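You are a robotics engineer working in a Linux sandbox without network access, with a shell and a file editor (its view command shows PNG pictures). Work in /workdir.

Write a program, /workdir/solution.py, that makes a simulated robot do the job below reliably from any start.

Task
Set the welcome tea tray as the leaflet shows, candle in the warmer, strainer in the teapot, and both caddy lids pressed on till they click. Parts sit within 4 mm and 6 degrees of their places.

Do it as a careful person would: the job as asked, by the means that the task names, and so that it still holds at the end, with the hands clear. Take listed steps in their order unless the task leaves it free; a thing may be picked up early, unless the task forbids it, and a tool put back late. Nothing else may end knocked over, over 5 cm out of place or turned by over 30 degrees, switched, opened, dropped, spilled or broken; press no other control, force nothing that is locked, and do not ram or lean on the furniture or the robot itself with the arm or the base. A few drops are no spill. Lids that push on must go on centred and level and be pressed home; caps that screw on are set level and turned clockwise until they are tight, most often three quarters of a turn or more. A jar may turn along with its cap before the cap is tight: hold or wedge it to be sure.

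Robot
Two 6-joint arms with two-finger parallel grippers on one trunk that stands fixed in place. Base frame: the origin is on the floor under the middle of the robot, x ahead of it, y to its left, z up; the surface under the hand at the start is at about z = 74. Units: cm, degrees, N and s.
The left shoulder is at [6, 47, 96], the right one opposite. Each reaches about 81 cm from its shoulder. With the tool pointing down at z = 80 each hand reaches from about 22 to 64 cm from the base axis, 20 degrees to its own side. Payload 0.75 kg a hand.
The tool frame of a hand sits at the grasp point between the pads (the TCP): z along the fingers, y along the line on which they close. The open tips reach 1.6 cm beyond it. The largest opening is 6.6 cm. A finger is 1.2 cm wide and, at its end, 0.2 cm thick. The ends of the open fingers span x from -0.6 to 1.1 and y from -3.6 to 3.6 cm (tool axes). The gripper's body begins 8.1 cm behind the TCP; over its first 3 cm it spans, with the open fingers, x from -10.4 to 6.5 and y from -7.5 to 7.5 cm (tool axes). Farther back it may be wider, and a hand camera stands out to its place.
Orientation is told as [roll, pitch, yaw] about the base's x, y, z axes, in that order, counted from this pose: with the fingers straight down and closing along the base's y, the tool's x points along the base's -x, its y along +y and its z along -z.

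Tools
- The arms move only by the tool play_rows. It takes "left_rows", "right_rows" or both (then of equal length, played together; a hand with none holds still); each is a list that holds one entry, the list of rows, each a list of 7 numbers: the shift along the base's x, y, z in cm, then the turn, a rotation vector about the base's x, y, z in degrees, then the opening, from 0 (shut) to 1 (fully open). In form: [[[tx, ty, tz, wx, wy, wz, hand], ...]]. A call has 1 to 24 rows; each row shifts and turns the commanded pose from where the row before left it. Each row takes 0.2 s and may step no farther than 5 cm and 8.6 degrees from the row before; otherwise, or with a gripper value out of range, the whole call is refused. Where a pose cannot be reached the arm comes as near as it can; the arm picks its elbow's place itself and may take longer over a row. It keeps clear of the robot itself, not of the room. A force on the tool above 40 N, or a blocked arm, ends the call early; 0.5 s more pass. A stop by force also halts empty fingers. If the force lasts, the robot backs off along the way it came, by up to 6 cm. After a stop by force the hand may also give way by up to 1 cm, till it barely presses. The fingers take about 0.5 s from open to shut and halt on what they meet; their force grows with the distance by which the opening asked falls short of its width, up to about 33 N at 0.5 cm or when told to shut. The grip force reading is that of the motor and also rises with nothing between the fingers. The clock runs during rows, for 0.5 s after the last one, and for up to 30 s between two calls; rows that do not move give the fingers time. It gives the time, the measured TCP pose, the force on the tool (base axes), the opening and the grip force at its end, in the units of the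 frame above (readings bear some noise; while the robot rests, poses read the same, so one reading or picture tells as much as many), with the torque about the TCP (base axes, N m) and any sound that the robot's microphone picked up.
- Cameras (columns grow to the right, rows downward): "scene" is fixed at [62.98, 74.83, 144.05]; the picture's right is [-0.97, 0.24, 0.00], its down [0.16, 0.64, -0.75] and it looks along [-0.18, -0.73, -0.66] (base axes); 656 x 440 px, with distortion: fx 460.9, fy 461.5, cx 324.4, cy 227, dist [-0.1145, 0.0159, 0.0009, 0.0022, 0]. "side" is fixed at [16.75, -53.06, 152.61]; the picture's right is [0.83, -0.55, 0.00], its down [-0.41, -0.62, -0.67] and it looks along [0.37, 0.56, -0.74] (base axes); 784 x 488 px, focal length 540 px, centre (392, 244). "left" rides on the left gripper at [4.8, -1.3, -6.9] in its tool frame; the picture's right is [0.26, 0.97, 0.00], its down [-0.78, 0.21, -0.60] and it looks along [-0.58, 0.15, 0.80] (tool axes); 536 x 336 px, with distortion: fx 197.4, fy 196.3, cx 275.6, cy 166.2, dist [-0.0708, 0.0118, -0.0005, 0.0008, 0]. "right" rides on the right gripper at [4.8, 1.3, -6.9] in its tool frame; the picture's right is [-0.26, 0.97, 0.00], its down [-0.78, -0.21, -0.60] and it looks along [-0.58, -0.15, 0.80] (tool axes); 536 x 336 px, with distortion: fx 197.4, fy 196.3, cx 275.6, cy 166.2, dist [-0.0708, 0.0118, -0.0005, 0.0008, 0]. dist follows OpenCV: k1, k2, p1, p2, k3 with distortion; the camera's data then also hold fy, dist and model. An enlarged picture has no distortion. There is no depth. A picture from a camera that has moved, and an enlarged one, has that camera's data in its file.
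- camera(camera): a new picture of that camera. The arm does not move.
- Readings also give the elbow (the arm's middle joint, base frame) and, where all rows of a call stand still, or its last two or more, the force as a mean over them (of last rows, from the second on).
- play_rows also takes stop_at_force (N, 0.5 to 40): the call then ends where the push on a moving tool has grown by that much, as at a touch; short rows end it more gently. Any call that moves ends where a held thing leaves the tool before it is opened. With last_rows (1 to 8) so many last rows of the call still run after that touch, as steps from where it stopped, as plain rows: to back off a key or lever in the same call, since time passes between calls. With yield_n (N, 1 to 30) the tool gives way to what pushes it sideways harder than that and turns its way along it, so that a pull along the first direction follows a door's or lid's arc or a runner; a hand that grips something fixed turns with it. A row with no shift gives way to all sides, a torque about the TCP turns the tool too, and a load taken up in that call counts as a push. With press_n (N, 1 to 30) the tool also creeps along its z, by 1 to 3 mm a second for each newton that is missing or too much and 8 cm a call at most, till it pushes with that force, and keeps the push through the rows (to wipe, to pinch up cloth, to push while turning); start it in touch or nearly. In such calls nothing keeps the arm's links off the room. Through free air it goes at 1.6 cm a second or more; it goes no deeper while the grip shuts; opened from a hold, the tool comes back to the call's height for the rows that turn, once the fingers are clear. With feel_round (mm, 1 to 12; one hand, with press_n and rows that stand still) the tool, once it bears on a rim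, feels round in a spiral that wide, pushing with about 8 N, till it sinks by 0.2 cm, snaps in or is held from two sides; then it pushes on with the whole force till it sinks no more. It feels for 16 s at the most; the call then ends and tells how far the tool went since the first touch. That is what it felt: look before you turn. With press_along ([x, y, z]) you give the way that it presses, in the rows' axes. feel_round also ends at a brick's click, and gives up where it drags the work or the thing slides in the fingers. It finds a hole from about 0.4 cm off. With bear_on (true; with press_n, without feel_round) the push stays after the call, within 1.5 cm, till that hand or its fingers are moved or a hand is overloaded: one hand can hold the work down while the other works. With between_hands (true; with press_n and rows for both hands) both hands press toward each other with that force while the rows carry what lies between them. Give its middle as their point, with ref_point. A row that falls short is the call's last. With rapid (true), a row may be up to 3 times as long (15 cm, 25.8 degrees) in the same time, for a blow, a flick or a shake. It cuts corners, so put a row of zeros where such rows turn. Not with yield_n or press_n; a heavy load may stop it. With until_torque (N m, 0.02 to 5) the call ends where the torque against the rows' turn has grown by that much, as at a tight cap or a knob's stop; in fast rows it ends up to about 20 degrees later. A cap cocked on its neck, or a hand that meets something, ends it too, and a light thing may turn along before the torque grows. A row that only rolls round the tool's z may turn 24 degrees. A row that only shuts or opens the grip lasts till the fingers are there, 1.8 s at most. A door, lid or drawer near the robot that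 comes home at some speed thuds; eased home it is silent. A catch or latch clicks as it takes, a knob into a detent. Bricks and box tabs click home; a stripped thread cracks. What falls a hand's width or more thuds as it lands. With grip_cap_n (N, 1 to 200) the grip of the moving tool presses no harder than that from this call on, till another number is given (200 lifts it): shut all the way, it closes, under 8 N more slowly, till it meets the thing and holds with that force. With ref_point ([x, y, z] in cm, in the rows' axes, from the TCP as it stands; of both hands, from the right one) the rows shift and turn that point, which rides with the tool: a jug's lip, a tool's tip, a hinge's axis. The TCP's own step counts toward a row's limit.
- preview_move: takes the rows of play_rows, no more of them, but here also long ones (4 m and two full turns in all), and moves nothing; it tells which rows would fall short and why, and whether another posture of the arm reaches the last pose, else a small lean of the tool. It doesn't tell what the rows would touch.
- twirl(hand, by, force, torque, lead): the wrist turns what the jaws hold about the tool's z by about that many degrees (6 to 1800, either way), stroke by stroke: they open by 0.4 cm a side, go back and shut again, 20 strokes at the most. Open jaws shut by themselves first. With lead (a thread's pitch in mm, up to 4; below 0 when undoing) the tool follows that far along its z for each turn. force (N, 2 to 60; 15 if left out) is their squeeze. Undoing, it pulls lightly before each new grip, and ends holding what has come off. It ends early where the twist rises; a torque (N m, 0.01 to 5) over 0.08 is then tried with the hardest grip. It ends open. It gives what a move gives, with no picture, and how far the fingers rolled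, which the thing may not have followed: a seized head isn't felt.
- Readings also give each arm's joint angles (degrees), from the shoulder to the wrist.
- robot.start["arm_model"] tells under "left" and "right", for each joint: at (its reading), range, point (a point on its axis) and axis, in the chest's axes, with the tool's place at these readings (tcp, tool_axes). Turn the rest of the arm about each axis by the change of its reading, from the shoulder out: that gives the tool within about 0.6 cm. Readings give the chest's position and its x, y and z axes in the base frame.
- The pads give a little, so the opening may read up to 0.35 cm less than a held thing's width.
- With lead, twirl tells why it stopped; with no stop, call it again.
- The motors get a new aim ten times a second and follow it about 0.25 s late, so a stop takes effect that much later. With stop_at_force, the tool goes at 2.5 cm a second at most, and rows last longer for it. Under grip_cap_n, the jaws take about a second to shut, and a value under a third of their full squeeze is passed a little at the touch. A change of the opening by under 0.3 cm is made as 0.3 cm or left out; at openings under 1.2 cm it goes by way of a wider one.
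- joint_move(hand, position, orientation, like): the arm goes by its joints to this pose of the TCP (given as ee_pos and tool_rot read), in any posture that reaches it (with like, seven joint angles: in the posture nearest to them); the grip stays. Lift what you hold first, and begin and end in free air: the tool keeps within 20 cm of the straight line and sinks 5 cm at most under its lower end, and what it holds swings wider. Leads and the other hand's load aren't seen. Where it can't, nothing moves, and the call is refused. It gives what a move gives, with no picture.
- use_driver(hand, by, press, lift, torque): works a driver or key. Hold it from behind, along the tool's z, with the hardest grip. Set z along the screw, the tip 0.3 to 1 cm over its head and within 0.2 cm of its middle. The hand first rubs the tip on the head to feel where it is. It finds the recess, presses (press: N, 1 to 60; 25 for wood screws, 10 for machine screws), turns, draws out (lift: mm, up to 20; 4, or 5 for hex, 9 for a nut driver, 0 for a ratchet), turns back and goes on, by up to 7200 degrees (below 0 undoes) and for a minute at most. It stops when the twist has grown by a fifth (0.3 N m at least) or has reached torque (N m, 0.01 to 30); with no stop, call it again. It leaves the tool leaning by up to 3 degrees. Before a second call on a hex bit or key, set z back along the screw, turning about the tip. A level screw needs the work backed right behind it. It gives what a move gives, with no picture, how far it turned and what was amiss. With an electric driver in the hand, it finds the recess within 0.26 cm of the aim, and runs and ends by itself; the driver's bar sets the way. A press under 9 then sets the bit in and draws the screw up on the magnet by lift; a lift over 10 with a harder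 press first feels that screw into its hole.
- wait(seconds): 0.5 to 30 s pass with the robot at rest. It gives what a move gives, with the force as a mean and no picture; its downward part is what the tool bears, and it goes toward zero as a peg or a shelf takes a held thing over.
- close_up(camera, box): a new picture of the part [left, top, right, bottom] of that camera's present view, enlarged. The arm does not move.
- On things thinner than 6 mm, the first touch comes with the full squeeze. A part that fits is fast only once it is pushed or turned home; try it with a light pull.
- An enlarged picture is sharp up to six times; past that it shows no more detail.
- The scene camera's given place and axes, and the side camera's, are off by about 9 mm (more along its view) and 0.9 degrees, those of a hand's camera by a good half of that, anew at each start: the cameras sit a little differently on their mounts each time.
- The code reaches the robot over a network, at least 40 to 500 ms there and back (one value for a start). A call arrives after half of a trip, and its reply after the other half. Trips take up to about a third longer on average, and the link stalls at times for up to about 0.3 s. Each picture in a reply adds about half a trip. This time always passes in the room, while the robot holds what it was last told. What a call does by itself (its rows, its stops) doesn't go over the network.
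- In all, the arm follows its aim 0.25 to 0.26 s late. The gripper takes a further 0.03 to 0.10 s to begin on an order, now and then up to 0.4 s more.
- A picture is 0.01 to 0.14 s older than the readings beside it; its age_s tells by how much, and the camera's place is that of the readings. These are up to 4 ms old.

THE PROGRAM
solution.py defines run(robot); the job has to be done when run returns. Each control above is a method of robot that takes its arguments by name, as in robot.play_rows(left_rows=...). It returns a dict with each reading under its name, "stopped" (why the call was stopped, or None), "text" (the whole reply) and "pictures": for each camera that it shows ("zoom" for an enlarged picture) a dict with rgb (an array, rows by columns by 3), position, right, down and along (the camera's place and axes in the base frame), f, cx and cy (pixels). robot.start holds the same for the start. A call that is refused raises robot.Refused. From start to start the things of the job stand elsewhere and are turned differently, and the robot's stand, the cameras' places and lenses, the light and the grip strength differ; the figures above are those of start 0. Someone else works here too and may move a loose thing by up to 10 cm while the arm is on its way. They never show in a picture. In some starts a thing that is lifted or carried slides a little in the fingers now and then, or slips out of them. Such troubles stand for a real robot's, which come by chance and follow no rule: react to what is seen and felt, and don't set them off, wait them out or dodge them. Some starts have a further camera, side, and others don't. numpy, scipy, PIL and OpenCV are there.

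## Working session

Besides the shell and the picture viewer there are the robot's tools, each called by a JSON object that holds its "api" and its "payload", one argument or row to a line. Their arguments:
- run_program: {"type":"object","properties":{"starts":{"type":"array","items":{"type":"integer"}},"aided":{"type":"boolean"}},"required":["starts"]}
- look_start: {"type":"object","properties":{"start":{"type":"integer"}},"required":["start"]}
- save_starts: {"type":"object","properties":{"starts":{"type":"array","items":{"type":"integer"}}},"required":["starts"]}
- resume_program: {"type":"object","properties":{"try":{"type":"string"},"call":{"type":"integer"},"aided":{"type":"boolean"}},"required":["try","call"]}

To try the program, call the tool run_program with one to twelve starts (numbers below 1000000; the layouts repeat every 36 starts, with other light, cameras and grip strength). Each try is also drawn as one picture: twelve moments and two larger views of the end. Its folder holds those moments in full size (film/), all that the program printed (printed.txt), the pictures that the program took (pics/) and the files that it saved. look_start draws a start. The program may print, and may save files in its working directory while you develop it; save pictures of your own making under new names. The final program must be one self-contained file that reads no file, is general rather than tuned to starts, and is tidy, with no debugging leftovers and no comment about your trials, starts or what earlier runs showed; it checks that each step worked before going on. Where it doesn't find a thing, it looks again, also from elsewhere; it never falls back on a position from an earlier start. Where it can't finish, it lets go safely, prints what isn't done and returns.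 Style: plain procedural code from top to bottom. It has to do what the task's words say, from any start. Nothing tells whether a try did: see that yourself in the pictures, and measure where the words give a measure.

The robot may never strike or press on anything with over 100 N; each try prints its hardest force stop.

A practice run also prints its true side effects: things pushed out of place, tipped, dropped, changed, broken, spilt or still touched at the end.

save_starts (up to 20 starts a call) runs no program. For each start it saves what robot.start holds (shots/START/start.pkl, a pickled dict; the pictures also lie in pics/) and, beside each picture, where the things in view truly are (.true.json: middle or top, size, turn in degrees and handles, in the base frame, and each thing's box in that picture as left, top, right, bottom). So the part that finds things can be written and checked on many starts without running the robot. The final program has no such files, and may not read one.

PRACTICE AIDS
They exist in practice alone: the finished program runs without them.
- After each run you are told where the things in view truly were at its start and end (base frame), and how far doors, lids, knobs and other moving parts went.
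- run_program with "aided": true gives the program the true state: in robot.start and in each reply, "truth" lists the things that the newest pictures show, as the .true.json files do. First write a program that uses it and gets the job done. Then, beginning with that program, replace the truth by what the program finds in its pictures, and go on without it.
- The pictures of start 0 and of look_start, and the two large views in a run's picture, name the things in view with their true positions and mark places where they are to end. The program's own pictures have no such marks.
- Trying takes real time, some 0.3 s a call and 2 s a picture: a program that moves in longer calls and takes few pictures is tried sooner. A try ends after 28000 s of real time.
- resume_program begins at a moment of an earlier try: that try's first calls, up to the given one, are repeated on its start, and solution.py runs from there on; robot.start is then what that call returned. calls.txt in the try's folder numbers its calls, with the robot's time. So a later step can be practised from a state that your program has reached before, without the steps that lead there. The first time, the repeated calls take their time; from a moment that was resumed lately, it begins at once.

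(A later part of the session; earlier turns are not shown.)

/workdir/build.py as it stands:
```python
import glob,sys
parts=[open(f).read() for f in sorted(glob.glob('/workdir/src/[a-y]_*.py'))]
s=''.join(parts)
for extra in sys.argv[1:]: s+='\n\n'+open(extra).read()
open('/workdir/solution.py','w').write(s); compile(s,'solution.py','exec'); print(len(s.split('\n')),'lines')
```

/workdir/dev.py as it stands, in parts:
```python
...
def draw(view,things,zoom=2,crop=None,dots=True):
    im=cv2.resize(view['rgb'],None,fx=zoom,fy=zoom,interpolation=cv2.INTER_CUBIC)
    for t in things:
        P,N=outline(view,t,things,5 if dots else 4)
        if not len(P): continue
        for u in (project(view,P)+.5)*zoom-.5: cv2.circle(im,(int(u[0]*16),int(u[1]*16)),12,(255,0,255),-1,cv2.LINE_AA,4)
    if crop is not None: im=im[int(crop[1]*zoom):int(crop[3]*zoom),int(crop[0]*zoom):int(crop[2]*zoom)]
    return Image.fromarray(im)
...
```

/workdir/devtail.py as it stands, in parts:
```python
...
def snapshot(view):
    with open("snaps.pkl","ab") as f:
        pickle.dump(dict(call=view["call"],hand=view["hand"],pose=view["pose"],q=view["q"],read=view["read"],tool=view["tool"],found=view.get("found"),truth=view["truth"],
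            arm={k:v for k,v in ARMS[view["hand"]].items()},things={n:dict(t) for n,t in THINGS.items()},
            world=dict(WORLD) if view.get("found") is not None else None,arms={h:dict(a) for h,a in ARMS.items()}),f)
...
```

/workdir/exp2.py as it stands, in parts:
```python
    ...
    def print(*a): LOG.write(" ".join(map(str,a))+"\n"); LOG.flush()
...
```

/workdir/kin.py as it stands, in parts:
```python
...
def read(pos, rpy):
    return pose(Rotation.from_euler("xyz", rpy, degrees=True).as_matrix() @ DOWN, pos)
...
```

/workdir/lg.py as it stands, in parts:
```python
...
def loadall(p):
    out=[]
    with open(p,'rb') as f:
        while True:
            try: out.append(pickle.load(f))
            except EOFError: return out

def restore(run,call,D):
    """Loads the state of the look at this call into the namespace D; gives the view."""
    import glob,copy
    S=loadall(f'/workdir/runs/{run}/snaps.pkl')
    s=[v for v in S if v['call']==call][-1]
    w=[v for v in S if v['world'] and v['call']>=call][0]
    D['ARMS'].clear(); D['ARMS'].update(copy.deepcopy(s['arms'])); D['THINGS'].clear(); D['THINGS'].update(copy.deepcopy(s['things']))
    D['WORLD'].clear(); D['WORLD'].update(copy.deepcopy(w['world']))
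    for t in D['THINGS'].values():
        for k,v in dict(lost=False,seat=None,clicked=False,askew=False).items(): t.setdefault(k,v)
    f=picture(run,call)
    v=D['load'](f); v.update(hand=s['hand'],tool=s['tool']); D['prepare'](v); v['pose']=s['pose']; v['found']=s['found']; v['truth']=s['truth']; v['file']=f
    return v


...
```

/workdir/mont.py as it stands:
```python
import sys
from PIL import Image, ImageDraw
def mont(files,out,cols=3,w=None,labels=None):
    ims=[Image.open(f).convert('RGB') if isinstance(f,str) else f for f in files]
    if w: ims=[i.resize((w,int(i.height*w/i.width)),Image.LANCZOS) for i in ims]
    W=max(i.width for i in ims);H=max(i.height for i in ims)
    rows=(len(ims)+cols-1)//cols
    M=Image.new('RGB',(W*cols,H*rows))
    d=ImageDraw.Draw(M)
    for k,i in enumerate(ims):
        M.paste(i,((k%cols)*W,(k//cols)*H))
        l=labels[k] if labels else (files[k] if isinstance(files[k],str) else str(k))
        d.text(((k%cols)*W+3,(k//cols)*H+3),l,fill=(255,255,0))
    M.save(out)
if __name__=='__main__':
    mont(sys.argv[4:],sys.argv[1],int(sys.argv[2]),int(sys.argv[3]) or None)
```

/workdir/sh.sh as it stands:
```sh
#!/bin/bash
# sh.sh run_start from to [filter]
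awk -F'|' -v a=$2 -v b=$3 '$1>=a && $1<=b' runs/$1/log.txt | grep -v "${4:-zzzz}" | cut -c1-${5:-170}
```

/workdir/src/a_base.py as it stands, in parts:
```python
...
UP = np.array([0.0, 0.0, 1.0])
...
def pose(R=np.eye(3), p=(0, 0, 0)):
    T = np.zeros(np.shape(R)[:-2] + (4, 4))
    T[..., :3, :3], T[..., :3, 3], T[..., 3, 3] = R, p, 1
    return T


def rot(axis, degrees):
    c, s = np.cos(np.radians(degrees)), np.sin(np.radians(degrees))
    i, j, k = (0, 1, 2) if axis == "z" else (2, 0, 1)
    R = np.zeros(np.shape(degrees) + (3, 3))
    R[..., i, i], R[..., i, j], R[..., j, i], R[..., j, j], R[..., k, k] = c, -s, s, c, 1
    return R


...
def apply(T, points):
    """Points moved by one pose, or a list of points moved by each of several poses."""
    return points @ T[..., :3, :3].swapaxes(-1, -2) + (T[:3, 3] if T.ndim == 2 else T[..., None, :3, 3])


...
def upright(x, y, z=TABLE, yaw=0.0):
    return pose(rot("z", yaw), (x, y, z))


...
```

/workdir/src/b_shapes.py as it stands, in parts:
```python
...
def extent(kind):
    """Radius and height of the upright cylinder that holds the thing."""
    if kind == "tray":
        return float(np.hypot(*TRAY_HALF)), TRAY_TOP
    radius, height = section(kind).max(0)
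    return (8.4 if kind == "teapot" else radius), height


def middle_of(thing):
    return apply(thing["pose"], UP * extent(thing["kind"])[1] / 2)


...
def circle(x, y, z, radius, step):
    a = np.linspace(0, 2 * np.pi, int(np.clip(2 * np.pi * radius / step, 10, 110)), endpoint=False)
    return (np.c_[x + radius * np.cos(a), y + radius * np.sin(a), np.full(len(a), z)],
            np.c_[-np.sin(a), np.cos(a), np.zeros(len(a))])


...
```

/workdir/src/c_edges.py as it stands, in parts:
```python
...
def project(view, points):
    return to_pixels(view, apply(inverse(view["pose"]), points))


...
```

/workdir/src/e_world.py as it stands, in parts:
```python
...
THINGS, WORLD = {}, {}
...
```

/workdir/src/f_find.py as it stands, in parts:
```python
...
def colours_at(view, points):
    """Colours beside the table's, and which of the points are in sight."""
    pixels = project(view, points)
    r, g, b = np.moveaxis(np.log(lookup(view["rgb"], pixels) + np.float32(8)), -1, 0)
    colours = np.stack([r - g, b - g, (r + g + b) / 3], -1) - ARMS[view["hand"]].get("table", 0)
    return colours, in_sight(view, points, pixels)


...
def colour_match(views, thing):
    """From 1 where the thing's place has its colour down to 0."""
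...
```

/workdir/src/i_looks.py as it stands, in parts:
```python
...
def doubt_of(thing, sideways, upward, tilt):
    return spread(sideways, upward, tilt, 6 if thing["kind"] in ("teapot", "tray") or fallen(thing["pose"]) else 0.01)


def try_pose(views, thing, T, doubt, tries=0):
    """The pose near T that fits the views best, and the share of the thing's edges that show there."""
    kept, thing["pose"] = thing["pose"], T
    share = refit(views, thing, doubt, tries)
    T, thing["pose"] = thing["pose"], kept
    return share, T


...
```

```bash
cd /workdir; python3 - <<'EOF'
s=open('devtail.py').read()
s=s.replace("things={n:dict(t) for n,t in THINGS.items()}","things={n:{k:tuple(v) if k=='rule' else v for k,v in t.items()} for n,t in THINGS.items()}")
open('devtail.py','w').write(s)
s=open('lg.py').read()
s=s.replace("t.setdefault(k,v)\n","t.setdefault(k,v)\n        if 'rule' in t: t['rule']=D['Grip'](*t['rule'])\n")
open('lg.py','w').write(s)
EOF
python3 build.py devtail.py x_tip.py; grep -n "rule" devtail.py lg.py | cut -c1-200
```

```text
2337 lines
devtail.py:11:            arm={k:v for k,v in ARMS[view["hand"]].items()},things={n:{k:tuple(v) if k=='rule' else v for k,v in t.items()} for n,t in THINGS.items()},
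lg.py:19:        if 'rule' in t: t['rule']=D['Grip'](*t['rule'])
```

{"api": "run_program", "payload": {
  "starts": [0,1,2,4],
  "aided": true
}}

```text
start 0: the program ran to its end; ended at 521 s after 211 calls; force stops 0; side effects: none; picture: runs/017_start0/film.png
truly, at the start (base frame, cm): welcome tea tray middle [55.1, 6.9, 75.0], turned -85.0 degrees; teapot warmer middle [37.6, 32.6, 76.1], turned 144.0 degrees; warmer candle middle [34.7, 22.6, 74.8], turned -84.0 degrees; steel warmer ring middle [52.0, 32.1, 74.8], turned -78.0 degrees; green teapot middle [64.3, 32.5, 77.7], turned 90.0 degrees; tea strainer middle [36.6, 8.8, 76.5], turned 107.0 degrees; teapot lid middle [49.5, -15.2, 75.5], turned 125.0 degrees; white tea cup middle [74.3, -20.4, 76.6], turned -106.0 degrees; white tea cup middle [70.8, -31.0, 76.6], turned 100.0 degrees; milk portion middle [52.4, -29.4, 75.2], turned -109.0 degrees; milk portion middle [50.0, -23.0, 75.2], turned 27.0 degrees; green tea caddy middle [42.1, -23.4, 77.0], turned -92.0 degrees; red tea caddy middle [38.0, -16.4, 77.0], turned 148.0 degrees; caddy lid middle [43.1, -30.6, 74.8], turned -140.0 degrees; caddy lid middle [59.6, -16.1, 74.8], turned -30.0 degrees; thin red candle middle [44.3, -39.0, 77.9], turned 90.0 degrees
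truly, at the end (base frame, cm):

start 1: the program ran to its end; ended at 351 s after 173 calls; force stops 0; side effects: none; picture: runs/017_start1/film.png
truly, at the start (base frame, cm): welcome tea tray middle [50.8, 6.0, 75.0], turned -90.0 degrees; teapot warmer middle [33.1, 34.7, 76.1], turned -159.0 degrees; warmer candle middle [36.4, 20.9, 74.8], turned 91.0 degrees; steel warmer ring middle [47.3, 30.7, 74.8], turned 91.0 degrees; green teapot middle [59.8, 30.7, 77.7], turned 87.0 degrees; tea strainer middle [31.8, 12.7, 76.5], turned -59.0 degrees; teapot lid middle [37.4, -13.8, 75.5], turned -166.0 degrees; white tea cup middle [54.3, -17.1, 76.6], turned 14.0 degrees; white tea cup middle [63.3, -25.2, 76.6], turned -171.0 degrees; milk portion middle [34.5, -5.9, 75.2], turned 132.0 degrees; milk portion middle [43.3, -21.6, 75.2], turned 2.0 degrees; green tea caddy middle [65.8, -2.6, 77.0], turned -97.0 degrees; red tea caddy middle [36.5, -22.1, 77.0], turned -44.0 degrees; caddy lid middle [45.9, -15.4, 74.8], turned -91.0 degrees; caddy lid middle [63.2, -15.4, 74.8], turned -41.0 degrees; thin red candle middle [39.3, -39.0, 77.9], turned 90.0 degrees
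truly, at the end (base frame, cm): welcome tea tray middle [50.8, 6.0, 75.0], turned -90.0 degrees; teapot warmer middle [33.1, 34.7, 76.1], turned -159.0 degrees; warmer candle middle [36.4, 20.9, 74.8], turned 91.0 degrees; steel warmer ring middle [47.3, 30.7, 74.8], turned 91.0 degrees; green teapot middle [59.8, 30.7, 77.7], turned 87.0 degrees; tea strainer middle [55.8, -28.0, 76.5], turned 40.0 degrees; teapot lid middle [31.9, 10.5, 75.5], turned -66.0 degrees; white tea cup middle [33.2, -31.6, 76.6], turned -108.0 degrees; white tea cup middle [63.3, -25.2, 76.6], turned -171.0 degrees; milk portion middle [35.0, -6.0, 75.3], turned 127.0 degrees; milk portion middle [28.5, 3.8, 75.3], turned -178.0 degrees; green tea caddy middle [65.8, -2.6, 77.0], turned -97.0 degrees; red tea caddy middle [36.5, -22.1, 77.0], turned -44.0 degrees; caddy lid middle [45.9, -15.4, 74.8], turned -91.0 degrees; caddy lid middle [30.8, -5.4, 74.8], turned -175.0 degrees; thin red candle middle [39.3, -39.0, 77.9], turned 90.0 degrees

start 2: the program ran to its end; ended at 703 s after 308 calls; force stops 0; side effects: none; picture: runs/017_start2/film.png
truly, at the start (base frame, cm): welcome tea tray middle [52.5, 2.0, 75.0], turned -95.0 degrees; teapot warmer middle [33.7, 21.7, 76.1], turned 98.0 degrees; warmer candle middle [36.9, -1.3, 74.8], turned 175.0 degrees; steel warmer ring middle [46.8, 29.8, 74.8], turned 125.0 degrees; green teapot middle [59.6, 27.2, 77.7], turned 88.0 degrees; tea strainer middle [35.2, 9.2, 76.5], turned 81.0 degrees; teapot lid middle [34.7, -11.5, 75.5], turned -110.0 degrees; white tea cup middle [53.2, -22.0, 76.6], turned -172.0 degrees; white tea cup middle [66.2, -36.0, 76.6], turned 135.0 degrees; milk portion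 middle [35.2, -19.1, 75.2], turned 97.0 degrees; milk portion middle [72.0, -21.7, 75.2], turned 93.0 degrees; green tea caddy middle [46.9, -29.9, 77.0], turned -53.0 degrees; red tea caddy middle [38.4, -37.9, 77.0], turned -169.0 degrees; caddy lid middle [44.6, -18.0, 74.8], turned 3.0 degrees; caddy lid middle [32.0, -29.2, 74.8], turned -150.0 degrees; thin red candle middle [39.3, -44.0, 77.9], turned 90.0 degrees
truly, at the end (base frame, cm):

start 4: the program ran to its end; ended at 405 s after 205 calls; force stops 0; side effects: none; picture: runs/017_start4/film.png
truly, at the start (base frame, cm): welcome tea tray middle [51.2, -1.4, 75.0], turned -90.0 degrees; teapot warmer middle [30.2, 22.0, 76.1], turned 144.0 degrees; warmer candle middle [35.9, 7.6, 74.8], turned 33.0 degrees; steel warmer ring middle [44.3, 22.2, 74.8], turned 169.0 degrees; green teapot middle [59.3, 22.5, 77.7], turned 90.0 degrees; tea strainer middle [33.2, -2.0, 76.5], turned 96.0 degrees; teapot lid middle [36.5, -9.7, 75.5], turned 88.0 degrees; white tea cup middle [52.0, -26.2, 76.6], turned 46.0 degrees; white tea cup middle [49.5, -41.0, 76.6], turned 73.0 degrees; milk portion middle [32.0, -19.9, 75.2], turned -88.0 degrees; milk portion middle [30.6, -35.6, 75.2], turned 152.0 degrees; green tea caddy middle [60.4, -29.5, 77.0], turned -71.0 degrees; red tea caddy middle [38.4, -22.7, 77.0], turned -110.0 degrees; caddy lid middle [70.7, -35.6, 74.8], turned 66.0 degrees; caddy lid middle [39.6, -38.5, 74.8], turned -5.0 degrees; thin red candle middle [39.3, -49.0, 77.9], turned 90.0 degrees
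truly, at the end (base frame, cm): welcome tea tray middle [51.2, -1.4, 75.0], turned -90.0 degrees; teapot warmer middle [30.2, 22.0, 76.1], turned 144.0 degrees; warmer candle middle [46.8, -25.9, 74.8], turned 142.0 degrees; steel warmer ring middle [44.3, 22.2, 74.8], turned 169.0 degrees; green teapot middle [59.3, 22.5, 77.7], turned 90.0 degrees; tea strainer middle [30.5, -5.6, 76.5], turned 178.0 degrees; teapot lid middle [36.5, -9.7, 75.5], turned 88.0 degrees; white tea cup middle [36.1, 14.4, 76.6], turned -179.0 degrees; white tea cup middle [49.5, -41.0, 76.6], turned 73.0 degrees; milk portion middle [32.0, -19.9, 75.2], turned -88.0 degrees; milk portion middle [33.3, -38.0, 75.3], turned -63.0 degrees; green tea caddy middle [57.0, -34.1, 77.0], turned -21.0 degrees; red tea caddy middle [38.4, -22.7, 77.0], turned -110.0 degrees; caddy lid middle [70.7, -35.6, 74.8], turned 66.0 degrees; caddy lid middle [42.5, -33.8, 74.8], turned -3.0 degrees; thin red candle middle [39.3, -49.0, 77.9], turned 90.0 degrees
```

```bash
cd /workdir; for s in 0 1 2 4; do echo "== $s"; grep -E "TIPPED|SKIP|RESULT|FOUND|TROUBLE| turn (left|right)|real|Error" runs/017_start$s/log.txt | cut -c1-190; done
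```

```text
== 0
41|TIPPED green lean 64 height 2.8 [35.43 -3.27 78.73]
43|FOUND green [39.79 -6.82 76.19] lean 90 False truth ([40.0, -7.1, 76.2], 90)
43|green turn right cost 5.2 tilt 36 to lean 0 pad [0.40 0.00 3.91] truth ([40.0, -7.1, 76.2], 90)
60|RESULT green legs 1 [ 35.98 -24.49  77.06] truth ([36.0, -24.6, 77.0], 0)
60|SKIP lid
73|TIPPED candle lean 90 height 1.5 [36.40 24.19 77.36]
75|FOUND candle [35.11 20.52 74.80] lean 0 False truth ([35.5, 20.2, 74.8], 180)
75|RESULT candle legs 0 [35.11 20.52 74.80] truth ([35.5, 20.2, 74.8], 180)
89|TIPPED cap 1 lean 95 height 3.3 [38.11 -1.49 79.74]
92|FOUND cap 1 [40.28  0.60 74.80] lean 0 False truth ([40.4, 0.3, 74.8], 0)
92|RESULT cap 1 legs 0 [40.28  0.60 74.80] truth ([40.4, 0.3, 74.8], 0)
105|TIPPED cup 1 lean 93 height 4.0 [42.49 -9.67 81.14]
107|FOUND cup 1 [ 43.83 -10.39  76.60] lean 0 False truth ([43.9, -10.6, 76.6], 0)
107|RESULT cup 1 legs 0 [ 43.83 -10.39  76.60] truth ([43.9, -10.6, 76.6], 0)
119|TIPPED strainer lean 94 height 1.9 [38.57 16.96 79.13]
155|FOUND strainer [37.11 24.92 76.71] lean 81 False truth ([37.6, 24.5, 76.7], 82)
155|strainer turn left cost 6.5 tilt 33 to lean 0 pad [0.00 0.00 1.30] truth ([37.6, 24.5, 76.7], 82)
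164|TROUBLE the grip on the strainer failed
172|FOUND strainer [37.24 24.79 76.69] lean 81 False truth None
172|strainer turn left cost 6.5 tilt 33 to lean 0 pad [0.00 0.00 1.30] truth None
191|RESULT strainer legs 2 [37.70 11.84 76.55] truth None
204|TIPPED milk 1 lean 91 height 1.6 [ 35.04 -34.30  77.41]
208|FOUND milk 1 [ 33.35 -35.52  75.24] lean 0 False truth None
210|FOUND green [ 35.09 -23.66  77.05] lean 1 False truth None
210|RESULT milk 1 legs 0 [ 33.37 -35.51  75.24] truth None
211|real 1132 cpu 84
== 1
41|TIPPED strainer lean 94 height 1.6 [ 54.49 -29.00  78.85]
44|FOUND strainer [ 56.59 -28.50  76.50] lean 0 False truth ([55.8, -28.0, 76.5], 0)
44|RESULT strainer legs 0 [ 56.59 -28.50  76.50] truth ([55.8, -28.0, 76.5], 0)
55|TIPPED cup 1 lean 89 height 3.0 [35.70  3.25 79.74]
57|FOUND cup 1 [36.61  0.16 77.34] lean 87 True truth ([35.9, 0.5, 76.7], 86)
57|cup 1 turn right cost 4.6 tilt 45 to lean 0 pad [ 0.33 -0.00  3.73] truth ([35.9, 0.5, 76.7], 86)
76|RESULT cup 1 legs 1 [ 33.93 -31.94  76.61] truth ([33.2, -31.6, 76.6], 0)
89|TIPPED cap 1 lean 86 height 1.3 [30.86  0.29 77.68]
92|FOUND cap 1 [31.59 -5.63 75.42] lean 4 True truth ([30.8, -5.4, 74.8], 180)
92|RESULT cap 1 legs 0 [31.59 -5.63 75.42] truth ([30.8, -5.4, 74.8], 180)
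92|SKIP green
104|TIPPED lid lean 97 height 3.2 [35.77  0.99 80.02]
109|FOUND lid [35.48  3.51 75.48] lean 136 False truth ([34.6, 3.7, 75.5], 136)
109|lid turn left cost 8.3 tilt 59 to lean 35 pad [0.48 0.08 0.75] truth ([34.6, 3.7, 75.5], 136)
128|RESULT lid legs 1 [32.77 10.25 75.62] truth ([31.9, 10.5, 75.5], 0)
128|SKIP candle
140|TIPPED milk 1 lean 91 height 3.2 [30.38  2.08 79.06]
173|FOUND milk 1 [29.30  3.65 75.26] lean 0 False truth ([28.5, 3.8, 75.3], 0)
173|RESULT milk 1 legs 0 [29.30  3.65 75.26] truth ([28.5, 3.8, 75.3], 0)
173|real 744 cpu 39
== 2
42|TIPPED strainer lean 78 height 1.3 [37.57  9.41 77.57]
49|FOUND strainer [38.44  5.96 76.75] lean 81 False truth ([38.1, 5.4, 76.7], 81)
49|strainer turn right cost 5.1 tilt 39 to lean 0 pad [0.00 0.00 4.75] truth ([38.1, 5.4, 76.7], 81)
58|TROUBLE the grip on the strainer failed
67|FOUND strainer [38.54  6.02 76.75] lean 81 False truth ([38.2, 5.4, 76.7], 81)
67|strainer turn right cost 5.1 tilt 39 to lean 0 pad [0.00 0.00 4.75] truth ([38.2, 5.4, 76.7], 81)
75|TROUBLE the grip on the strainer failed
84|FOUND strainer [38.47  5.78 76.78] lean 81 False truth ([38.1, 5.2, 76.7], 81)
84|strainer turn right cost 5.0 tilt 39 to lean 0 pad [0.00 0.00 4.75] truth ([38.1, 5.2, 76.7], 81)
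93|TROUBLE the grip on the strainer failed
102|FOUND strainer [38.67  5.81 76.80] lean 81 False truth ([38.3, 5.2, 76.7], 81)
102|strainer turn right cost 5.1 tilt 39 to lean 0 pad [0.00 0.00 4.75] truth ([38.3, 5.2, 76.7], 81)
119|RESULT strainer legs 4 [37.89 11.31 76.54] truth ([37.5, 11.0, 76.5], 0)
129|TIPPED cap 1 lean 88 height 3.6 [31.60  6.19 79.98]
132|FOUND cap 1 [34.59  1.26 73.88] lean 3 True truth None
132|RESULT cap 1 legs 0 [34.59  1.26 73.88] truth None
145|TIPPED milk 1 lean 79 height 3.1 [ 55.11 -36.06  78.45]
149|FOUND milk 1 [ 52.69 -31.45  75.25] lean 180 False truth None
149|milk 1 turn right cost 30.2 tilt 60 to lean 79 pad [0.57 0.21 1.05] truth None
152|TROUBLE the milk 1 is not where it was
158|FOUND milk 1 [ 52.69 -31.50  75.25] lean 180 False truth None
158|milk 1 turn right cost 30.3 tilt 60 to lean 79 pad [0.57 0.21 1.05] truth None
161|TROUBLE the milk 1 is not where it was
167|FOUND milk 1 [ 52.76 -31.53  75.20] lean 176 True truth None
167|milk 1 turn right cost 37.2 tilt 57 to lean 79 pad [0.99 0.36 0.64] truth None
170|TROUBLE the milk 1 is not where it was
174|FOUND milk 1 [ 52.78 -31.53  75.20] lean 176 False truth None
174|milk 1 turn right cost 37.3 tilt 57 to lean 79 pad [0.53 0.19 0.99] truth None
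176|TROUBLE the milk 1 is not where it was
180|FOUND milk 1 [ 52.78 -31.53  75.20] lean 176 False truth None
180|milk 1 turn right cost 37.0 tilt 57 to lean 79 pad [0.99 0.36 0.64] truth None
182|TROUBLE the milk 1 is not where it was
188|FOUND milk 1 [ 52.72 -31.52  75.20] lean 176 False truth None
188|milk 1 turn right cost 35.0 tilt 57 to lean 79 pad [0.53 0.19 0.99] truth None
190|TROUBLE the milk 1 is not where it was
194|FOUND milk 1 [ 52.78 -31.52  75.20] lean 176 False truth None
196|FOUND red [ 39.02 -37.73  77.00] lean 0 False truth None
196|milk 1 turn right cost 39.1 tilt 57 to lean 79 pad [0.53 0.19 0.99] truth None
198|TROUBLE the milk 1 is not where it was
200|RESULT milk 1 OUT OF STEPS
200|SKIP candle
214|TIPPED lid lean 98 height 3.4 [ 33.77 -11.01  80.24]
221|FOUND lid [32.87 -4.09 75.47] lean 136 False truth None
223|FOUND milk 1 [ 52.74 -31.51  75.20] lean 176 False truth None
223|lid turn right cost 7.5 tilt 46 to lean 35 pad [0.50 0.00 0.85] truth None
239|RESULT lid legs 1 [ 32.45 -16.45  75.57] truth None
250|TIPPED cup 1 lean 86 height 1.8 [ 44.49 -20.17  78.34]
252|FOUND cup 1 [ 42.54 -17.58  76.72] lean 86 False truth None
252|cup 1 turn right cost 4.3 tilt 44 to lean 0 pad [ 0.33 -0.00  2.43] truth None
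272|FOUND milk 1 [ 52.71 -31.54  75.20] lean 176 False truth None
274|FOUND green [ 47.54 -28.96  77.00] lean 0 False truth None
274|RESULT cup 1 legs 1 [ 39.71 -22.96  76.61] truth None
286|TIPPED green lean 85 height 2.6 [ 44.71 -38.42  78.74]
288|FOUND green [ 48.05 -37.32  76.19] lean 90 False truth None
288|green turn right cost 5.2 tilt 36 to lean 0 pad [0.40 0.00 3.91] truth None
307|FOUND candle [37.86 -0.96 74.80] lean 0 False truth None
307|RESULT green legs 1 [33.71 -8.34 77.03] truth None
308|real 1591 cpu 134
== 4
32|TROUBLE the cap 1 is not where it was
35|FOUND cap 1 [ 42.34 -33.92  74.80] lean 0 False truth ([42.5, -33.8, 74.8], 0)
35|RESULT cap 1 legs 0 [ 42.34 -33.92  74.80] truth ([42.5, -33.8, 74.8], 0)
43|TROUBLE the right arm was stopped in row 13 (right hand): the held thing left the tool; the commanded pose is now the measured one
49|FOUND green [ 56.76 -34.38  77.00] lean 0 False truth ([57.0, -34.1, 77.0], 0)
49|RESULT green legs 0 [ 56.76 -34.38  77.00] truth ([57.0, -34.1, 77.0], 0)
62|TIPPED milk 1 lean 72 height 2.7 [ 35.79 -31.67  78.02]
64|FOUND milk 1 [ 36.58 -27.02  75.25] lean 180 False truth ([36.8, -26.9, 75.2], 180)
64|milk 1 turn right cost 19.3 tilt 54 to lean 79 pad [-0.00  0.00  1.40] truth ([36.8, -26.9, 75.2], 180)
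81|milk 1 turn right cost 4.8 tilt 37 to lean 0 pad [ 0.33 -0.00  1.03] truth ([33.1, -33.4, 75.5], 83)
100|RESULT milk 1 legs 2 [ 32.92 -38.01  75.24] truth ([33.3, -38.0, 75.3], 0)
109|TROUBLE the left arm was stopped in row 9 (left hand): the held thing left the tool; the commanded pose is now the measured one
118|FOUND strainer [37.66 -0.32 76.73] lean 81 False truth ([37.6, -0.4, 76.7], 81)
118|strainer turn right cost 7.3 tilt 23 to lean 0 pad [0.00 0.00 4.75] truth ([37.6, -0.4, 76.7], 81)
131|TROUBLE the right arm was stopped in row 8 (right hand): the held thing left the tool; the commanded pose is now the measured one
140|FOUND strainer [31.33 -4.38 76.52] lean 0 False truth ([31.5, -4.4, 76.5], 0)
140|RESULT strainer legs 1 [31.33 -4.38 76.52] truth ([31.5, -4.4, 76.5], 0)
151|TIPPED cup 1 lean 75 height 3.0 [ 27.48 -12.50  79.13]
153|FOUND cup 1 [ 30.79 -13.08  76.72] lean 86 False truth ([31.1, -13.1, 76.8], 85)
153|cup 1 turn right cost 4.2 tilt 38 to lean 0 pad [0.37 0.00 3.77] truth ([31.1, -13.1, 76.8], 85)
169|RESULT cup 1 legs 1 [36.08 14.40 76.67] truth ([36.1, 14.4, 76.6], 0)
169|SKIP lid
181|TIPPED candle lean 88 height 1.3 [31.64  6.29 77.20]
186|FOUND candle [30.75  5.94 75.89] lean 90 False truth ([30.8, 5.9, 75.9], 90)
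186|candle turn right cost 8.5 tilt 37 to lean 0 pad [ 0.40 -0.07  0.61] truth ([30.8, 5.9, 75.9], 90)
204|RESULT candle legs 1 [ 46.55 -25.99  74.78] truth ([46.8, -25.9, 74.8], 0)
205|real 865 cpu 56
```

```bash
cd /workdir; python3 - <<'EOF'
from lg import *
for r in ('017_start0','017_start2'):
    S=loadall(f'runs/{r}/snaps.pkl'); print(r,[(s['call'],None if s['truth'] is None else len(s['truth'])) for s in S if s['call']>110][:40])
EOF
./sh.sh 017_start0 119 191 'xxx' 170 | grep -v "recognise askew" | head -120
```

```text
017_start0 [(112, 16), (122, 16), (124, 16), (126, 16), (157, 16), (162, 16), (168, 0), (170, 0), (172, 0), (175, 0), (179, 0), (185, 0), (188, 0), (191, 0), (194, 0), (197, 0), (206, 0), (208, 0), (210, 0)]
017_start2 [(113, 16), (116, 16), (119, 16), (121, 16), (124, 16), (132, 0), (135, 0), (138, 0), (147, 0), (149, 0), (152, 0), (156, 0), (158, 0), (161, 0), (165, 0), (167, 0), (170, 0), (174, 0), (176, 0), (180, 0), (182, 0), (186, 0), (188, 0), (190, 0), (194, 0), (196, 0), (198, 0), (203, 0), (208, 0), (217, 0), (219, 0), (221, 0), (223, 0), (225, 0), (228, 0), (233, 0), (236, 0), (239, 0), (241, 0), (244, 0)]
119|TIPPED strainer lean 94 height 1.9 [38.57 16.96 79.13]
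119|find strainer left [34.93 16.80 74.00]
122|   recognise level 0.07 [35.02 16.33 74.00] lean 0 False
122|   recognise level 0.22 [24.17 23.17 74.00] lean 0 False
122|   recognise level 0.50 [24.50 32.52 76.34] lean 81 False
122|   recognise level 0.54 [24.58 18.89 76.34] lean 81 False
122|   recognise level 0.53 [24.56 23.35 76.34] lean 81 False
122|   recognise level 0.59 [24.64 12.04 76.34] lean 81 False
122|   recognise level 0.58 [24.21 16.14 76.34] lean 81 False
124|   recognise level 0.10 [35.15 16.42 74.00] lean 0 False
124|   recognise level 0.21 [24.45  3.99 74.00] lean 0 False
124|   recognise level 0.45 [26.63  5.52 76.34] lean 81 False
124|   recognise level 0.49 [24.53 32.53 76.34] lean 81 False
124|   recognise level 0.56 [24.58 19.81 76.33] lean 81 False
124|   recognise level 0.52 [24.61 23.37 76.34] lean 81 False
124|   recognise level 0.45 [26.55 14.78 76.33] lean 81 False
124|   recognise level 0.56 [24.64 12.31 76.34] lean 81 False
126|   recognise level 0.09 [35.13 16.38 74.00] lean 0 False
126|   recognise level 0.16 [24.44  3.97 74.00] lean 0 False
126|   recognise level 0.38 [24.39 27.17 76.33] lean 81 False
126|   recognise level 0.54 [37.43 22.61 76.33] lean 81 False
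126|   recognise level 0.50 [24.65 19.69 76.33] lean 81 False
126|   recognise level 0.45 [34.68 25.13 76.35] lean 81 False
126|   recognise level 0.45 [36.57 24.54 78.99] lean 180 False
126|   recognise level 0.42 [36.61 26.99 76.35] lean 81 False
155|   recognise level 0.09 [35.17 16.42 74.00] lean 0 False
155|   recognise level 0.39 [36.80 24.71 73.94] lean 0 False
155|   recognise level 0.63 [37.61 22.50 76.32] lean 81 False
155|   recognise level 0.40 [36.56 24.65 79.01] lean 180 False
155|   recognise level 0.37 [ 79.56 -56.34  76.33] lean 81 False
155|   recognise level 0.41 [80.94 15.59 79.00] lean 180 False
155|   recognise level 0.41 [82.96 14.34 76.34] lean 81 False
155|   recognise level 0.46 [34.69 25.06 76.33] lean 81 False
155|FOUND strainer [37.11 24.92 76.71] lean 81 False truth ([37.6, 24.5, 76.7], 82)
155|strainer turn left cost 6.5 tilt 33 to lean 0 pad [0.00 0.00 1.30] truth ([37.6, 24.5, 76.7], 82)
157|   locate 0.64 [ 0.00 -0.00 -0.01 -0.09 -0.02 -0.02]
162|   locate 0.62 [ 0.09  0.02  0.02  0.00  0.00 -0.50]
163|   grip miss [ 0.02  0.07 -0.03] width 5.2
164|TROUBLE the grip on the strainer failed
166|find strainer left [37.62 22.48 76.32]
168|   recognise level 0.57 [37.66 22.41 76.32] lean 81 False
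168|   recognise level 0.34 [36.62 24.28 74.00] lean 0 False
168|   recognise level 0.54 [37.55 22.43 76.34] lean 81 False
168|   recognise level 0.47 [46.00 25.89 76.34] lean 81 False
168|   recognise level 0.52 [55.40 27.53 76.34] lean 81 False
168|   recognise level 0.36 [34.66 24.78 76.34] lean 81 False
168|   recognise level 0.42 [36.88 24.63 79.00] lean 180 False
168|   recognise level 0.36 [35.94 26.40 76.34] lean 81 False
170|   recognise level 0.58 [37.70 22.37 76.32] lean 81 False
170|   recognise level 0.36 [36.67 24.22 74.00] lean 0 False
170|   recognise level 0.53 [37.56 22.42 76.33] lean 81 False
170|   recognise level 0.39 [34.50 24.70 76.33] lean 81 False
170|   recognise level 0.36 [36.07 26.74 76.33] lean 81 False
170|   recognise level 0.43 [37.56 24.81 79.00] lean 180 False
170|   recognise level 0.32 [55.57 27.17 76.33] lean 81 False
172|   recognise level 0.65 [37.79 22.46 76.30] lean 81 False
172|   recognise level 0.27 [26.81 22.29 74.01] lean 0 False
172|   recognise level 0.63 [37.78 22.38 76.35] lean 81 False
172|   recognise level 0.35 [34.80 24.82 76.34] lean 81 False
172|   recognise level 0.43 [36.80 24.51 78.99] lean 180 False
172|   recognise level 0.32 [55.57 27.17 76.33] lean 81 False
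172|   recognise level 0.42 [36.80 26.91 76.35] lean 81 False
172|FOUND strainer [37.24 24.79 76.69] lean 81 False truth None
172|strainer turn left cost 6.5 tilt 33 to lean 0 pad [0.00 0.00 1.30] truth None
175|   locate 0.69 [-0.01 -0.00 -0.00 -0.03 -0.01 -0.09]
179|   locate 0.57 [-0.01  0.00  0.01  0.04  0.01 -0.05]
181|   grip miss [ 0.18 -0.09  0.14] width 4.94
182|  set down strainer None [37.50 11.50 74.00] lean 0
185|   in hand 0.60 [-0.35  0.00 -0.23 -0.47 -6.14  0.50]
187|   lower from [-0.05 -0.06  0.40] to -0.15 left [-0.04 -0.10  0.09]
188|   in hand 0.65 [ 0.05  0.03  0.00 -0.25  2.67  0.03]
188|   down? [-0.20  0.03  0.01] highest 0.10 lean 2.3
189|   sprang [ 0.14 -0.19  0.14] 5
191|   let go level 0.73 [0.43 0.41 0.05] askew 0.72 [0.26 0.17 0.09] lean 1.4 turn 0.0
191|   seat None lost False
191|RESULT strainer legs 2 [37.70 11.84 76.55] truth None
```

View /workdir/runs/017_start2/film.png

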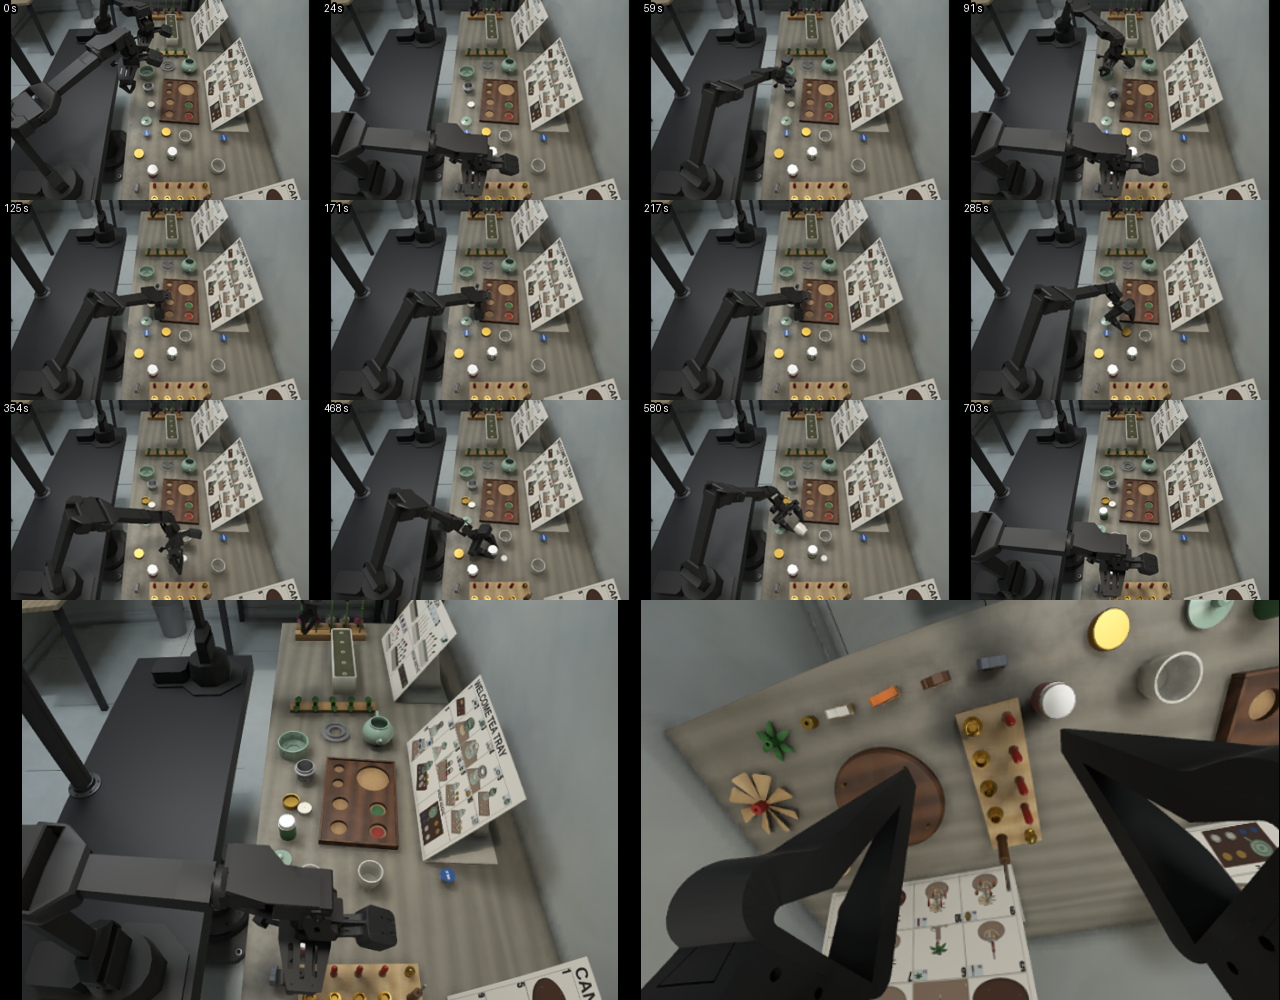

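```bash
cd /workdir; grep -hE "grip miss| turn (left|right)" runs/017_start{1,2,4}/log.txt | grep -A1 " turn " | grep -v "^--" | cut -c1-130; ./sh.sh 017_start2 129 161 'xxx' 170 | head -70; ./sh.sh 017_start1 89 92 xxx 170;  ./sh.sh 017_start1 140 173 "askew" 170
```

```text
57|cup 1 turn right cost 4.6 tilt 45 to lean 0 pad [ 0.33 -0.00  3.73] truth ([35.9, 0.5, 76.7], 86)
65|   grip miss [ 0.02  0.07 -0.05] width 5.54
109|lid turn left cost 8.3 tilt 59 to lean 35 pad [0.48 0.08 0.75] truth ([34.6, 3.7, 75.5], 136)
118|   grip miss [ 0.05  0.01 -0.08] width 5.27
49|strainer turn right cost 5.1 tilt 39 to lean 0 pad [0.00 0.00 4.75] truth ([38.1, 5.4, 76.7], 81)
57|   grip miss [ 0.06 -0.06  0.02] width 5.69
67|strainer turn right cost 5.1 tilt 39 to lean 0 pad [0.00 0.00 4.75] truth ([38.2, 5.4, 76.7], 81)
74|   grip miss [ 0.06 -0.06  0.02] width 5.69
84|strainer turn right cost 5.0 tilt 39 to lean 0 pad [0.00 0.00 4.75] truth ([38.1, 5.2, 76.7], 81)
92|   grip miss [-0.06  0.00 -0.04] width 5.69
102|strainer turn right cost 5.1 tilt 39 to lean 0 pad [0.00 0.00 4.75] truth ([38.3, 5.2, 76.7], 81)
109|   grip miss [ 0.15 -0.06 -0.01] width 5.26
149|milk 1 turn right cost 30.2 tilt 60 to lean 79 pad [0.57 0.21 1.05] truth None
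158|milk 1 turn right cost 30.3 tilt 60 to lean 79 pad [0.57 0.21 1.05] truth None
167|milk 1 turn right cost 37.2 tilt 57 to lean 79 pad [0.99 0.36 0.64] truth None
174|milk 1 turn right cost 37.3 tilt 57 to lean 79 pad [0.53 0.19 0.99] truth None
180|milk 1 turn right cost 37.0 tilt 57 to lean 79 pad [0.99 0.36 0.64] truth None
188|milk 1 turn right cost 35.0 tilt 57 to lean 79 pad [0.53 0.19 0.99] truth None
196|milk 1 turn right cost 39.1 tilt 57 to lean 79 pad [0.53 0.19 0.99] truth None
209|   grip miss [-0.01  0.16 -0.14] width 1.44
223|lid turn right cost 7.5 tilt 46 to lean 35 pad [0.50 0.00 0.85] truth None
229|   grip miss [ 0.13  0.04 -0.09] width 5.23
252|cup 1 turn right cost 4.3 tilt 44 to lean 0 pad [ 0.33 -0.00  2.43] truth None
260|   grip miss [0.12 0.18 0.12] width 5.42
288|green turn right cost 5.2 tilt 36 to lean 0 pad [0.40 0.00 3.91] truth None
295|   grip miss [ 0.02  0.14 -0.08] width 4.25
64|milk 1 turn right cost 19.3 tilt 54 to lean 79 pad [-0.00  0.00  1.40] truth ([36.8, -26.9, 75.2], 180)
71|   grip miss [ 0.04 -0.17 -0.01] width 3.15
81|milk 1 turn right cost 4.8 tilt 37 to lean 0 pad [ 0.33 -0.00  1.03] truth ([33.1, -33.4, 75.5], 83)
90|   grip miss [ 0.05 -0.03  0.08] width 3.08
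118|strainer turn right cost 7.3 tilt 23 to lean 0 pad [0.00 0.00 4.75] truth ([37.6, -0.4, 76.7], 81)
129|   grip miss [-0.05 -0.01 -0.09] width 4.75
153|cup 1 turn right cost 4.2 tilt 38 to lean 0 pad [0.37 0.00 3.77] truth ([31.1, -13.1, 76.8], 85)
159|   grip miss [-0.08  0.13 -0.04] width 5.55
186|candle turn right cost 8.5 tilt 37 to lean 0 pad [ 0.40 -0.07  0.61] truth ([30.8, 5.9, 75.9], 90)
194|   grip miss [ 0.12 -0.02  0.04] width 3.69
129|TIPPED cap 1 lean 88 height 3.6 [31.60  6.19 79.98]
129|find cap 1 left [27.85  7.88 74.00]
132|   recognise level 0.24 [27.43  8.95 74.00] lean 0 False
132|   recognise askew 0.21 [26.87  6.64 73.64] lean 12
132|   recognise level 0.65 [34.32  1.50 74.00] lean 0 False
132|   recognise askew 0.79 [34.49  1.34 73.21] lean 3
132|   recognise askew 0.63 [33.80  1.91 74.96] lean 1
132|   recognise askew 0.71 [34.51  1.28 74.89] lean 176
132|FOUND cap 1 [34.59  1.26 73.88] lean 3 True truth None
132|RESULT cap 1 legs 0 [34.59  1.26 73.88] truth None
135|   locate 0.78 [-0.00  0.01  0.01 -0.00 -0.01  0.00]
138|   locate 0.82 [ 0.00 -0.00 -0.00  0.04  0.02  0.00]
140|   grip miss [-0.07 -0.11 -0.15] width 3.24
145|TIPPED milk 1 lean 79 height 3.1 [ 55.11 -36.06  78.45]
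145|find milk 1 right [ 54.06 -34.31  74.00]
147|   recognise level 0.22 [ 54.07 -34.20  74.00] lean 0 False
147|   recognise askew 0.46 [ 52.73 -32.37  74.07] lean 16
147|   recognise level 0.55 [ 52.74 -31.44  76.50] lean 180 False
147|   recognise askew 0.67 [ 52.86 -31.41  76.16] lean 173
147|   recognise level 0.36 [ 51.09 -31.61  75.33] lean 79 False
147|   recognise askew 0.44 [ 51.33 -31.50  75.47] lean 90
147|   recognise level 0.41 [ 72.53 -17.78  75.33] lean 79 False
147|   recognise askew 0.39 [ 72.39 -17.83  75.36] lean 79
147|   recognise level 0.00 [ 71.62 -37.92  75.33] lean 79 False
147|   recognise askew 0.00 [ 71.62 -37.92  75.33] lean 79
147|   recognise level 0.35 [ 55.44 -26.15  75.33] lean 79 False
147|   recognise askew 0.42 [ 55.39 -26.20  75.37] lean 76
147|   recognise level 0.32 [ 56.62 -24.28  75.33] lean 79 False
147|   recognise askew 0.33 [ 56.64 -23.82  75.58] lean 79
149|   recognise level 0.23 [ 54.12 -34.19  74.00] lean 0 False
149|   recognise askew 0.60 [ 53.02 -32.28  73.90] lean 16
149|   recognise level 0.66 [ 52.73 -31.45  76.50] lean 180 False
149|   recognise askew 0.74 [ 52.86 -31.44  76.16] lean 173
149|   recognise level 0.00 [ 71.12 -38.42  75.33] lean 79 False
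149|   recognise askew 0.00 [ 71.12 -38.42  75.33] lean 79
149|   recognise level 0.42 [ 51.06 -31.61  75.33] lean 79 False
149|   recognise askew 0.48 [ 51.35 -31.32  75.38] lean 91
149|   recognise level 0.39 [ 55.52 -26.26  75.32] lean 79 False
149|   recognise askew 0.40 [ 55.70 -26.39  74.94] lean 75
149|   recognise level 0.55 [ 53.15 -30.59  75.33] lean 79 False
149|   recognise askew 0.53 [ 53.11 -30.61  75.37] lean 77
149|   recognise level 0.38 [ 51.44 -32.38  75.33] lean 79 False
149|   recognise askew 0.44 [ 51.65 -32.22  75.19] lean 90
149|FOUND milk 1 [ 52.69 -31.45  75.25] lean 180 False truth None
149|milk 1 turn right cost 30.2 tilt 60 to lean 79 pad [0.57 0.21 1.05] truth None
152|   locate 0.00 [0.00 0.00 0.00 0.00 0.00 0.00]
152|TROUBLE the milk 1 is not where it was
154|find milk 1 right [ 52.70 -31.45  76.50]
156|   recognise level 0.62 [ 52.74 -31.48  76.50] lean 180 False
156|   recognise askew 0.65 [ 52.77 -31.45  76.45] lean 177
156|   recognise level 0.60 [ 52.74 -31.48  76.50] lean 180 False
156|   recognise askew 0.56 [ 52.77 -31.46  76.47] lean 176
156|   recognise level 0.33 [ 52.01 -31.10  75.32] lean 79 False
156|   recognise askew 0.39 [ 51.99 -31.12  75.00] lean 71
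156|   recognise level 0.38 [ 52.90 -32.68  75.32] lean 79 False
156|   recognise askew 0.42 [ 53.01 -32.66  75.24] lean 84
156|   recognise level 0.42 [ 51.66 -31.90  75.33] lean 79 False
156|   recognise askew 0.36 [ 51.60 -31.83  75.34] lean 80
156|   recognise level 0.48 [ 71.69 -18.12  75.32] lean 79 False
156|   recognise askew 0.48 [ 71.84 -18.04  75.10] lean 79
156|   recognise level 0.40 [ 53.62 -31.46  75.33] lean 79 False
156|   recognise askew 0.46 [ 53.99 -31.42  75.07] lean 87
158|   recognise level 0.66 [ 52.70 -31.50  76.50] lean 180 False
158|   recognise askew 0.74 [ 52.75 -31.46  76.39] lean 177
158|FOUND milk 1 [ 52.69 -31.50  75.25] lean 180 False truth None
158|milk 1 turn right cost 30.3 tilt 60 to lean 79 pad [0.57 0.21 1.05] truth None
161|   locate 0.00 [0.00 0.00 0.00 0.00 0.00 0.00]
161|TROUBLE the milk 1 is not where it was
89|TIPPED cap 1 lean 86 height 1.3 [30.86  0.29 77.68]
89|find cap 1 right [31.63 -2.94 74.00]
92|   recognise level 0.58 [31.76 -5.47 74.00] lean 0 False
92|   recognise askew 0.71 [32.18 -5.34 73.56] lean 11
92|   recognise level 0.70 [31.79 -5.59 74.00] lean 0 False
92|   recognise askew 0.79 [31.57 -5.60 74.56] lean 4
92|   recognise askew 0.77 [31.43 -5.61 74.95] lean 5
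92|   recognise askew 0.70 [31.66 -5.62 75.82] lean 176
92|FOUND cap 1 [31.59 -5.63 75.42] lean 4 True truth ([30.8, -5.4, 74.8], 180)
92|RESULT cap 1 legs 0 [31.59 -5.63 75.42] truth ([30.8, -5.4, 74.8], 180)
92|SKIP green
140|TIPPED milk 1 lean 91 height 3.2 [30.38  2.08 79.06]
140|find milk 1 right [26.42  0.34 74.00]
142|   recognise level 0.30 [26.77  1.00 74.00] lean 0 False
142|   recognise level 0.60 [29.30  3.61 74.00] lean 0 False
142|   recognise level 0.54 [29.39  3.11 76.50] lean 180 False
142|   recognise level 0.51 [29.45  5.10 75.32] lean 79 False
142|   recognise level 0.34 [27.97  3.85 75.33] lean 79 False
142|   recognise level 0.35 [22.67 -4.32 75.32] lean 79 False
142|   recognise level 0.39 [30.81  3.44 75.33] lean 79 False
142|   recognise level 0.28 [29.00  2.65 75.33] lean 79 False
144|   recognise level 0.24 [27.35  0.60 74.00] lean 0 False
144|   recognise level 0.65 [29.30  3.66 74.00] lean 0 False
144|   recognise level 0.57 [29.37  3.11 76.50] lean 180 False
144|   recognise level 0.48 [29.28  5.09 75.32] lean 79 False
144|   recognise level 0.39 [29.03  2.65 75.33] lean 79 False
144|   recognise level 0.43 [30.82  3.77 75.32] lean 79 False
144|   recognise level 0.37 [30.04  5.55 75.33] lean 79 False
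144|   recognise level 0.36 [28.05  3.93 75.33] lean 79 False
173|   recognise level 0.24 [27.43  0.57 74.00] lean 0 False
173|   recognise level 0.70 [29.30  3.65 74.01] lean 0 False
173|FOUND milk 1 [29.30  3.65 75.26] lean 0 False truth ([28.5, 3.8, 75.3], 0)
173|RESULT milk 1 legs 0 [29.30  3.65 75.26] truth ([28.5, 3.8, 75.3], 0)
173|real 744 cpu 39
```

```bash
cd /workdir; export OMP_NUM_THREADS=1 OPENBLAS_NUM_THREADS=1; cat > t_flip.py <<'EOF'
from dev import *
import dev; from lg import *
D=vars(dev); ims=[]
for run,call,name,at in (('017_start0',75,'candle',(35.11,20.52)),('017_start0',92,'cap 1',(40.28,.6)),('017_start1',92,'cap 1',(31.79,-5.59)),('017_start2',132,'cap 1',(34.32,1.5)),('017_start4',35,'cap 1',(42.34,-33.92)),('017_start2',307,'candle',(37.86,-.96)),('017_start2',152,'milk 1',None),('017_start1',144,'milk 1',(29.3,3.65))):
    v=restore(run,call,D); t=THINGS[name]
    if at: t['pose']=upright(*at)
    u=project(v,middle_of(t)); r=30 if at else 60; ims.append(draw(v,[] if at else [t],180//r,(u[0]-r,u[1]-r,u[0]+r,u[1]+r)))
    if at:
        t['lost']=True
        a,A=try_pose([v],t,t['pose'],doubt_of(t,.4,.02,.1),500); F=A@pose(rot('y',180),UP*extent(t['kind'])[1]); b,B=try_pose([v],t,F,doubt_of(t,.4,.02,.1),500)
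        print(run,call,name,'up %.2f'%a,A[:3,3],'flipped %.2f'%b,B[:3,3],'colour %.2f'%colour_match([v],dict(t,pose=A)),np.median(colours_at(v,apply(A,circle(0,0,1.6,1.0,.3)[0]))[0],0))
W=Image.new('RGB',(360*4,360*2))
for k,i in enumerate(ims): W.paste(i,(k%4*360,k//4*360))
W.save('pics/flip1.png')
EOF
python3 t_flip.py
```

```text
017_start0 75 candle up 0.73 [35.11 20.52 74.  ] flipped 0.72 [35.13 20.51 75.6 ] colour 0.70 [-0.03  0.09  0.53]
017_start0 92 cap 1 up 0.78 [40.28  0.61 74.  ] flipped 0.67 [40.23  0.57 75.6 ] colour 0.93 [ 0.17 -0.67 -0.07]
017_start1 92 cap 1 up 0.67 [31.8  -5.59 74.  ] flipped 0.72 [31.64 -5.62 75.6 ] colour 0.65 [ 0.18 -0.69  0.08]
017_start2 132 cap 1 up 0.64 [34.32  1.5  74.  ] flipped 0.66 [34.22  1.55 75.6 ] colour 0.59 [ 0.22 -0.72 -0.2 ]
017_start4 35 cap 1 up 0.83 [ 42.34 -33.92  74.  ] flipped 0.66 [ 42.3  -33.95  75.6 ] colour 0.94 [ 0.18 -0.67 -0.17]
017_start2 307 candle up 0.70 [37.87 -0.96 74.  ] flipped 0.72 [37.88 -0.93 75.6 ] colour 0.71 [-0.03  0.09  0.73]
017_start1 144 milk 1 up 0.53 [29.3   3.67 74.  ] flipped 0.36 [29.28  4.26 76.5 ] colour 0.59 [-0.18  0.34  0.14]
```

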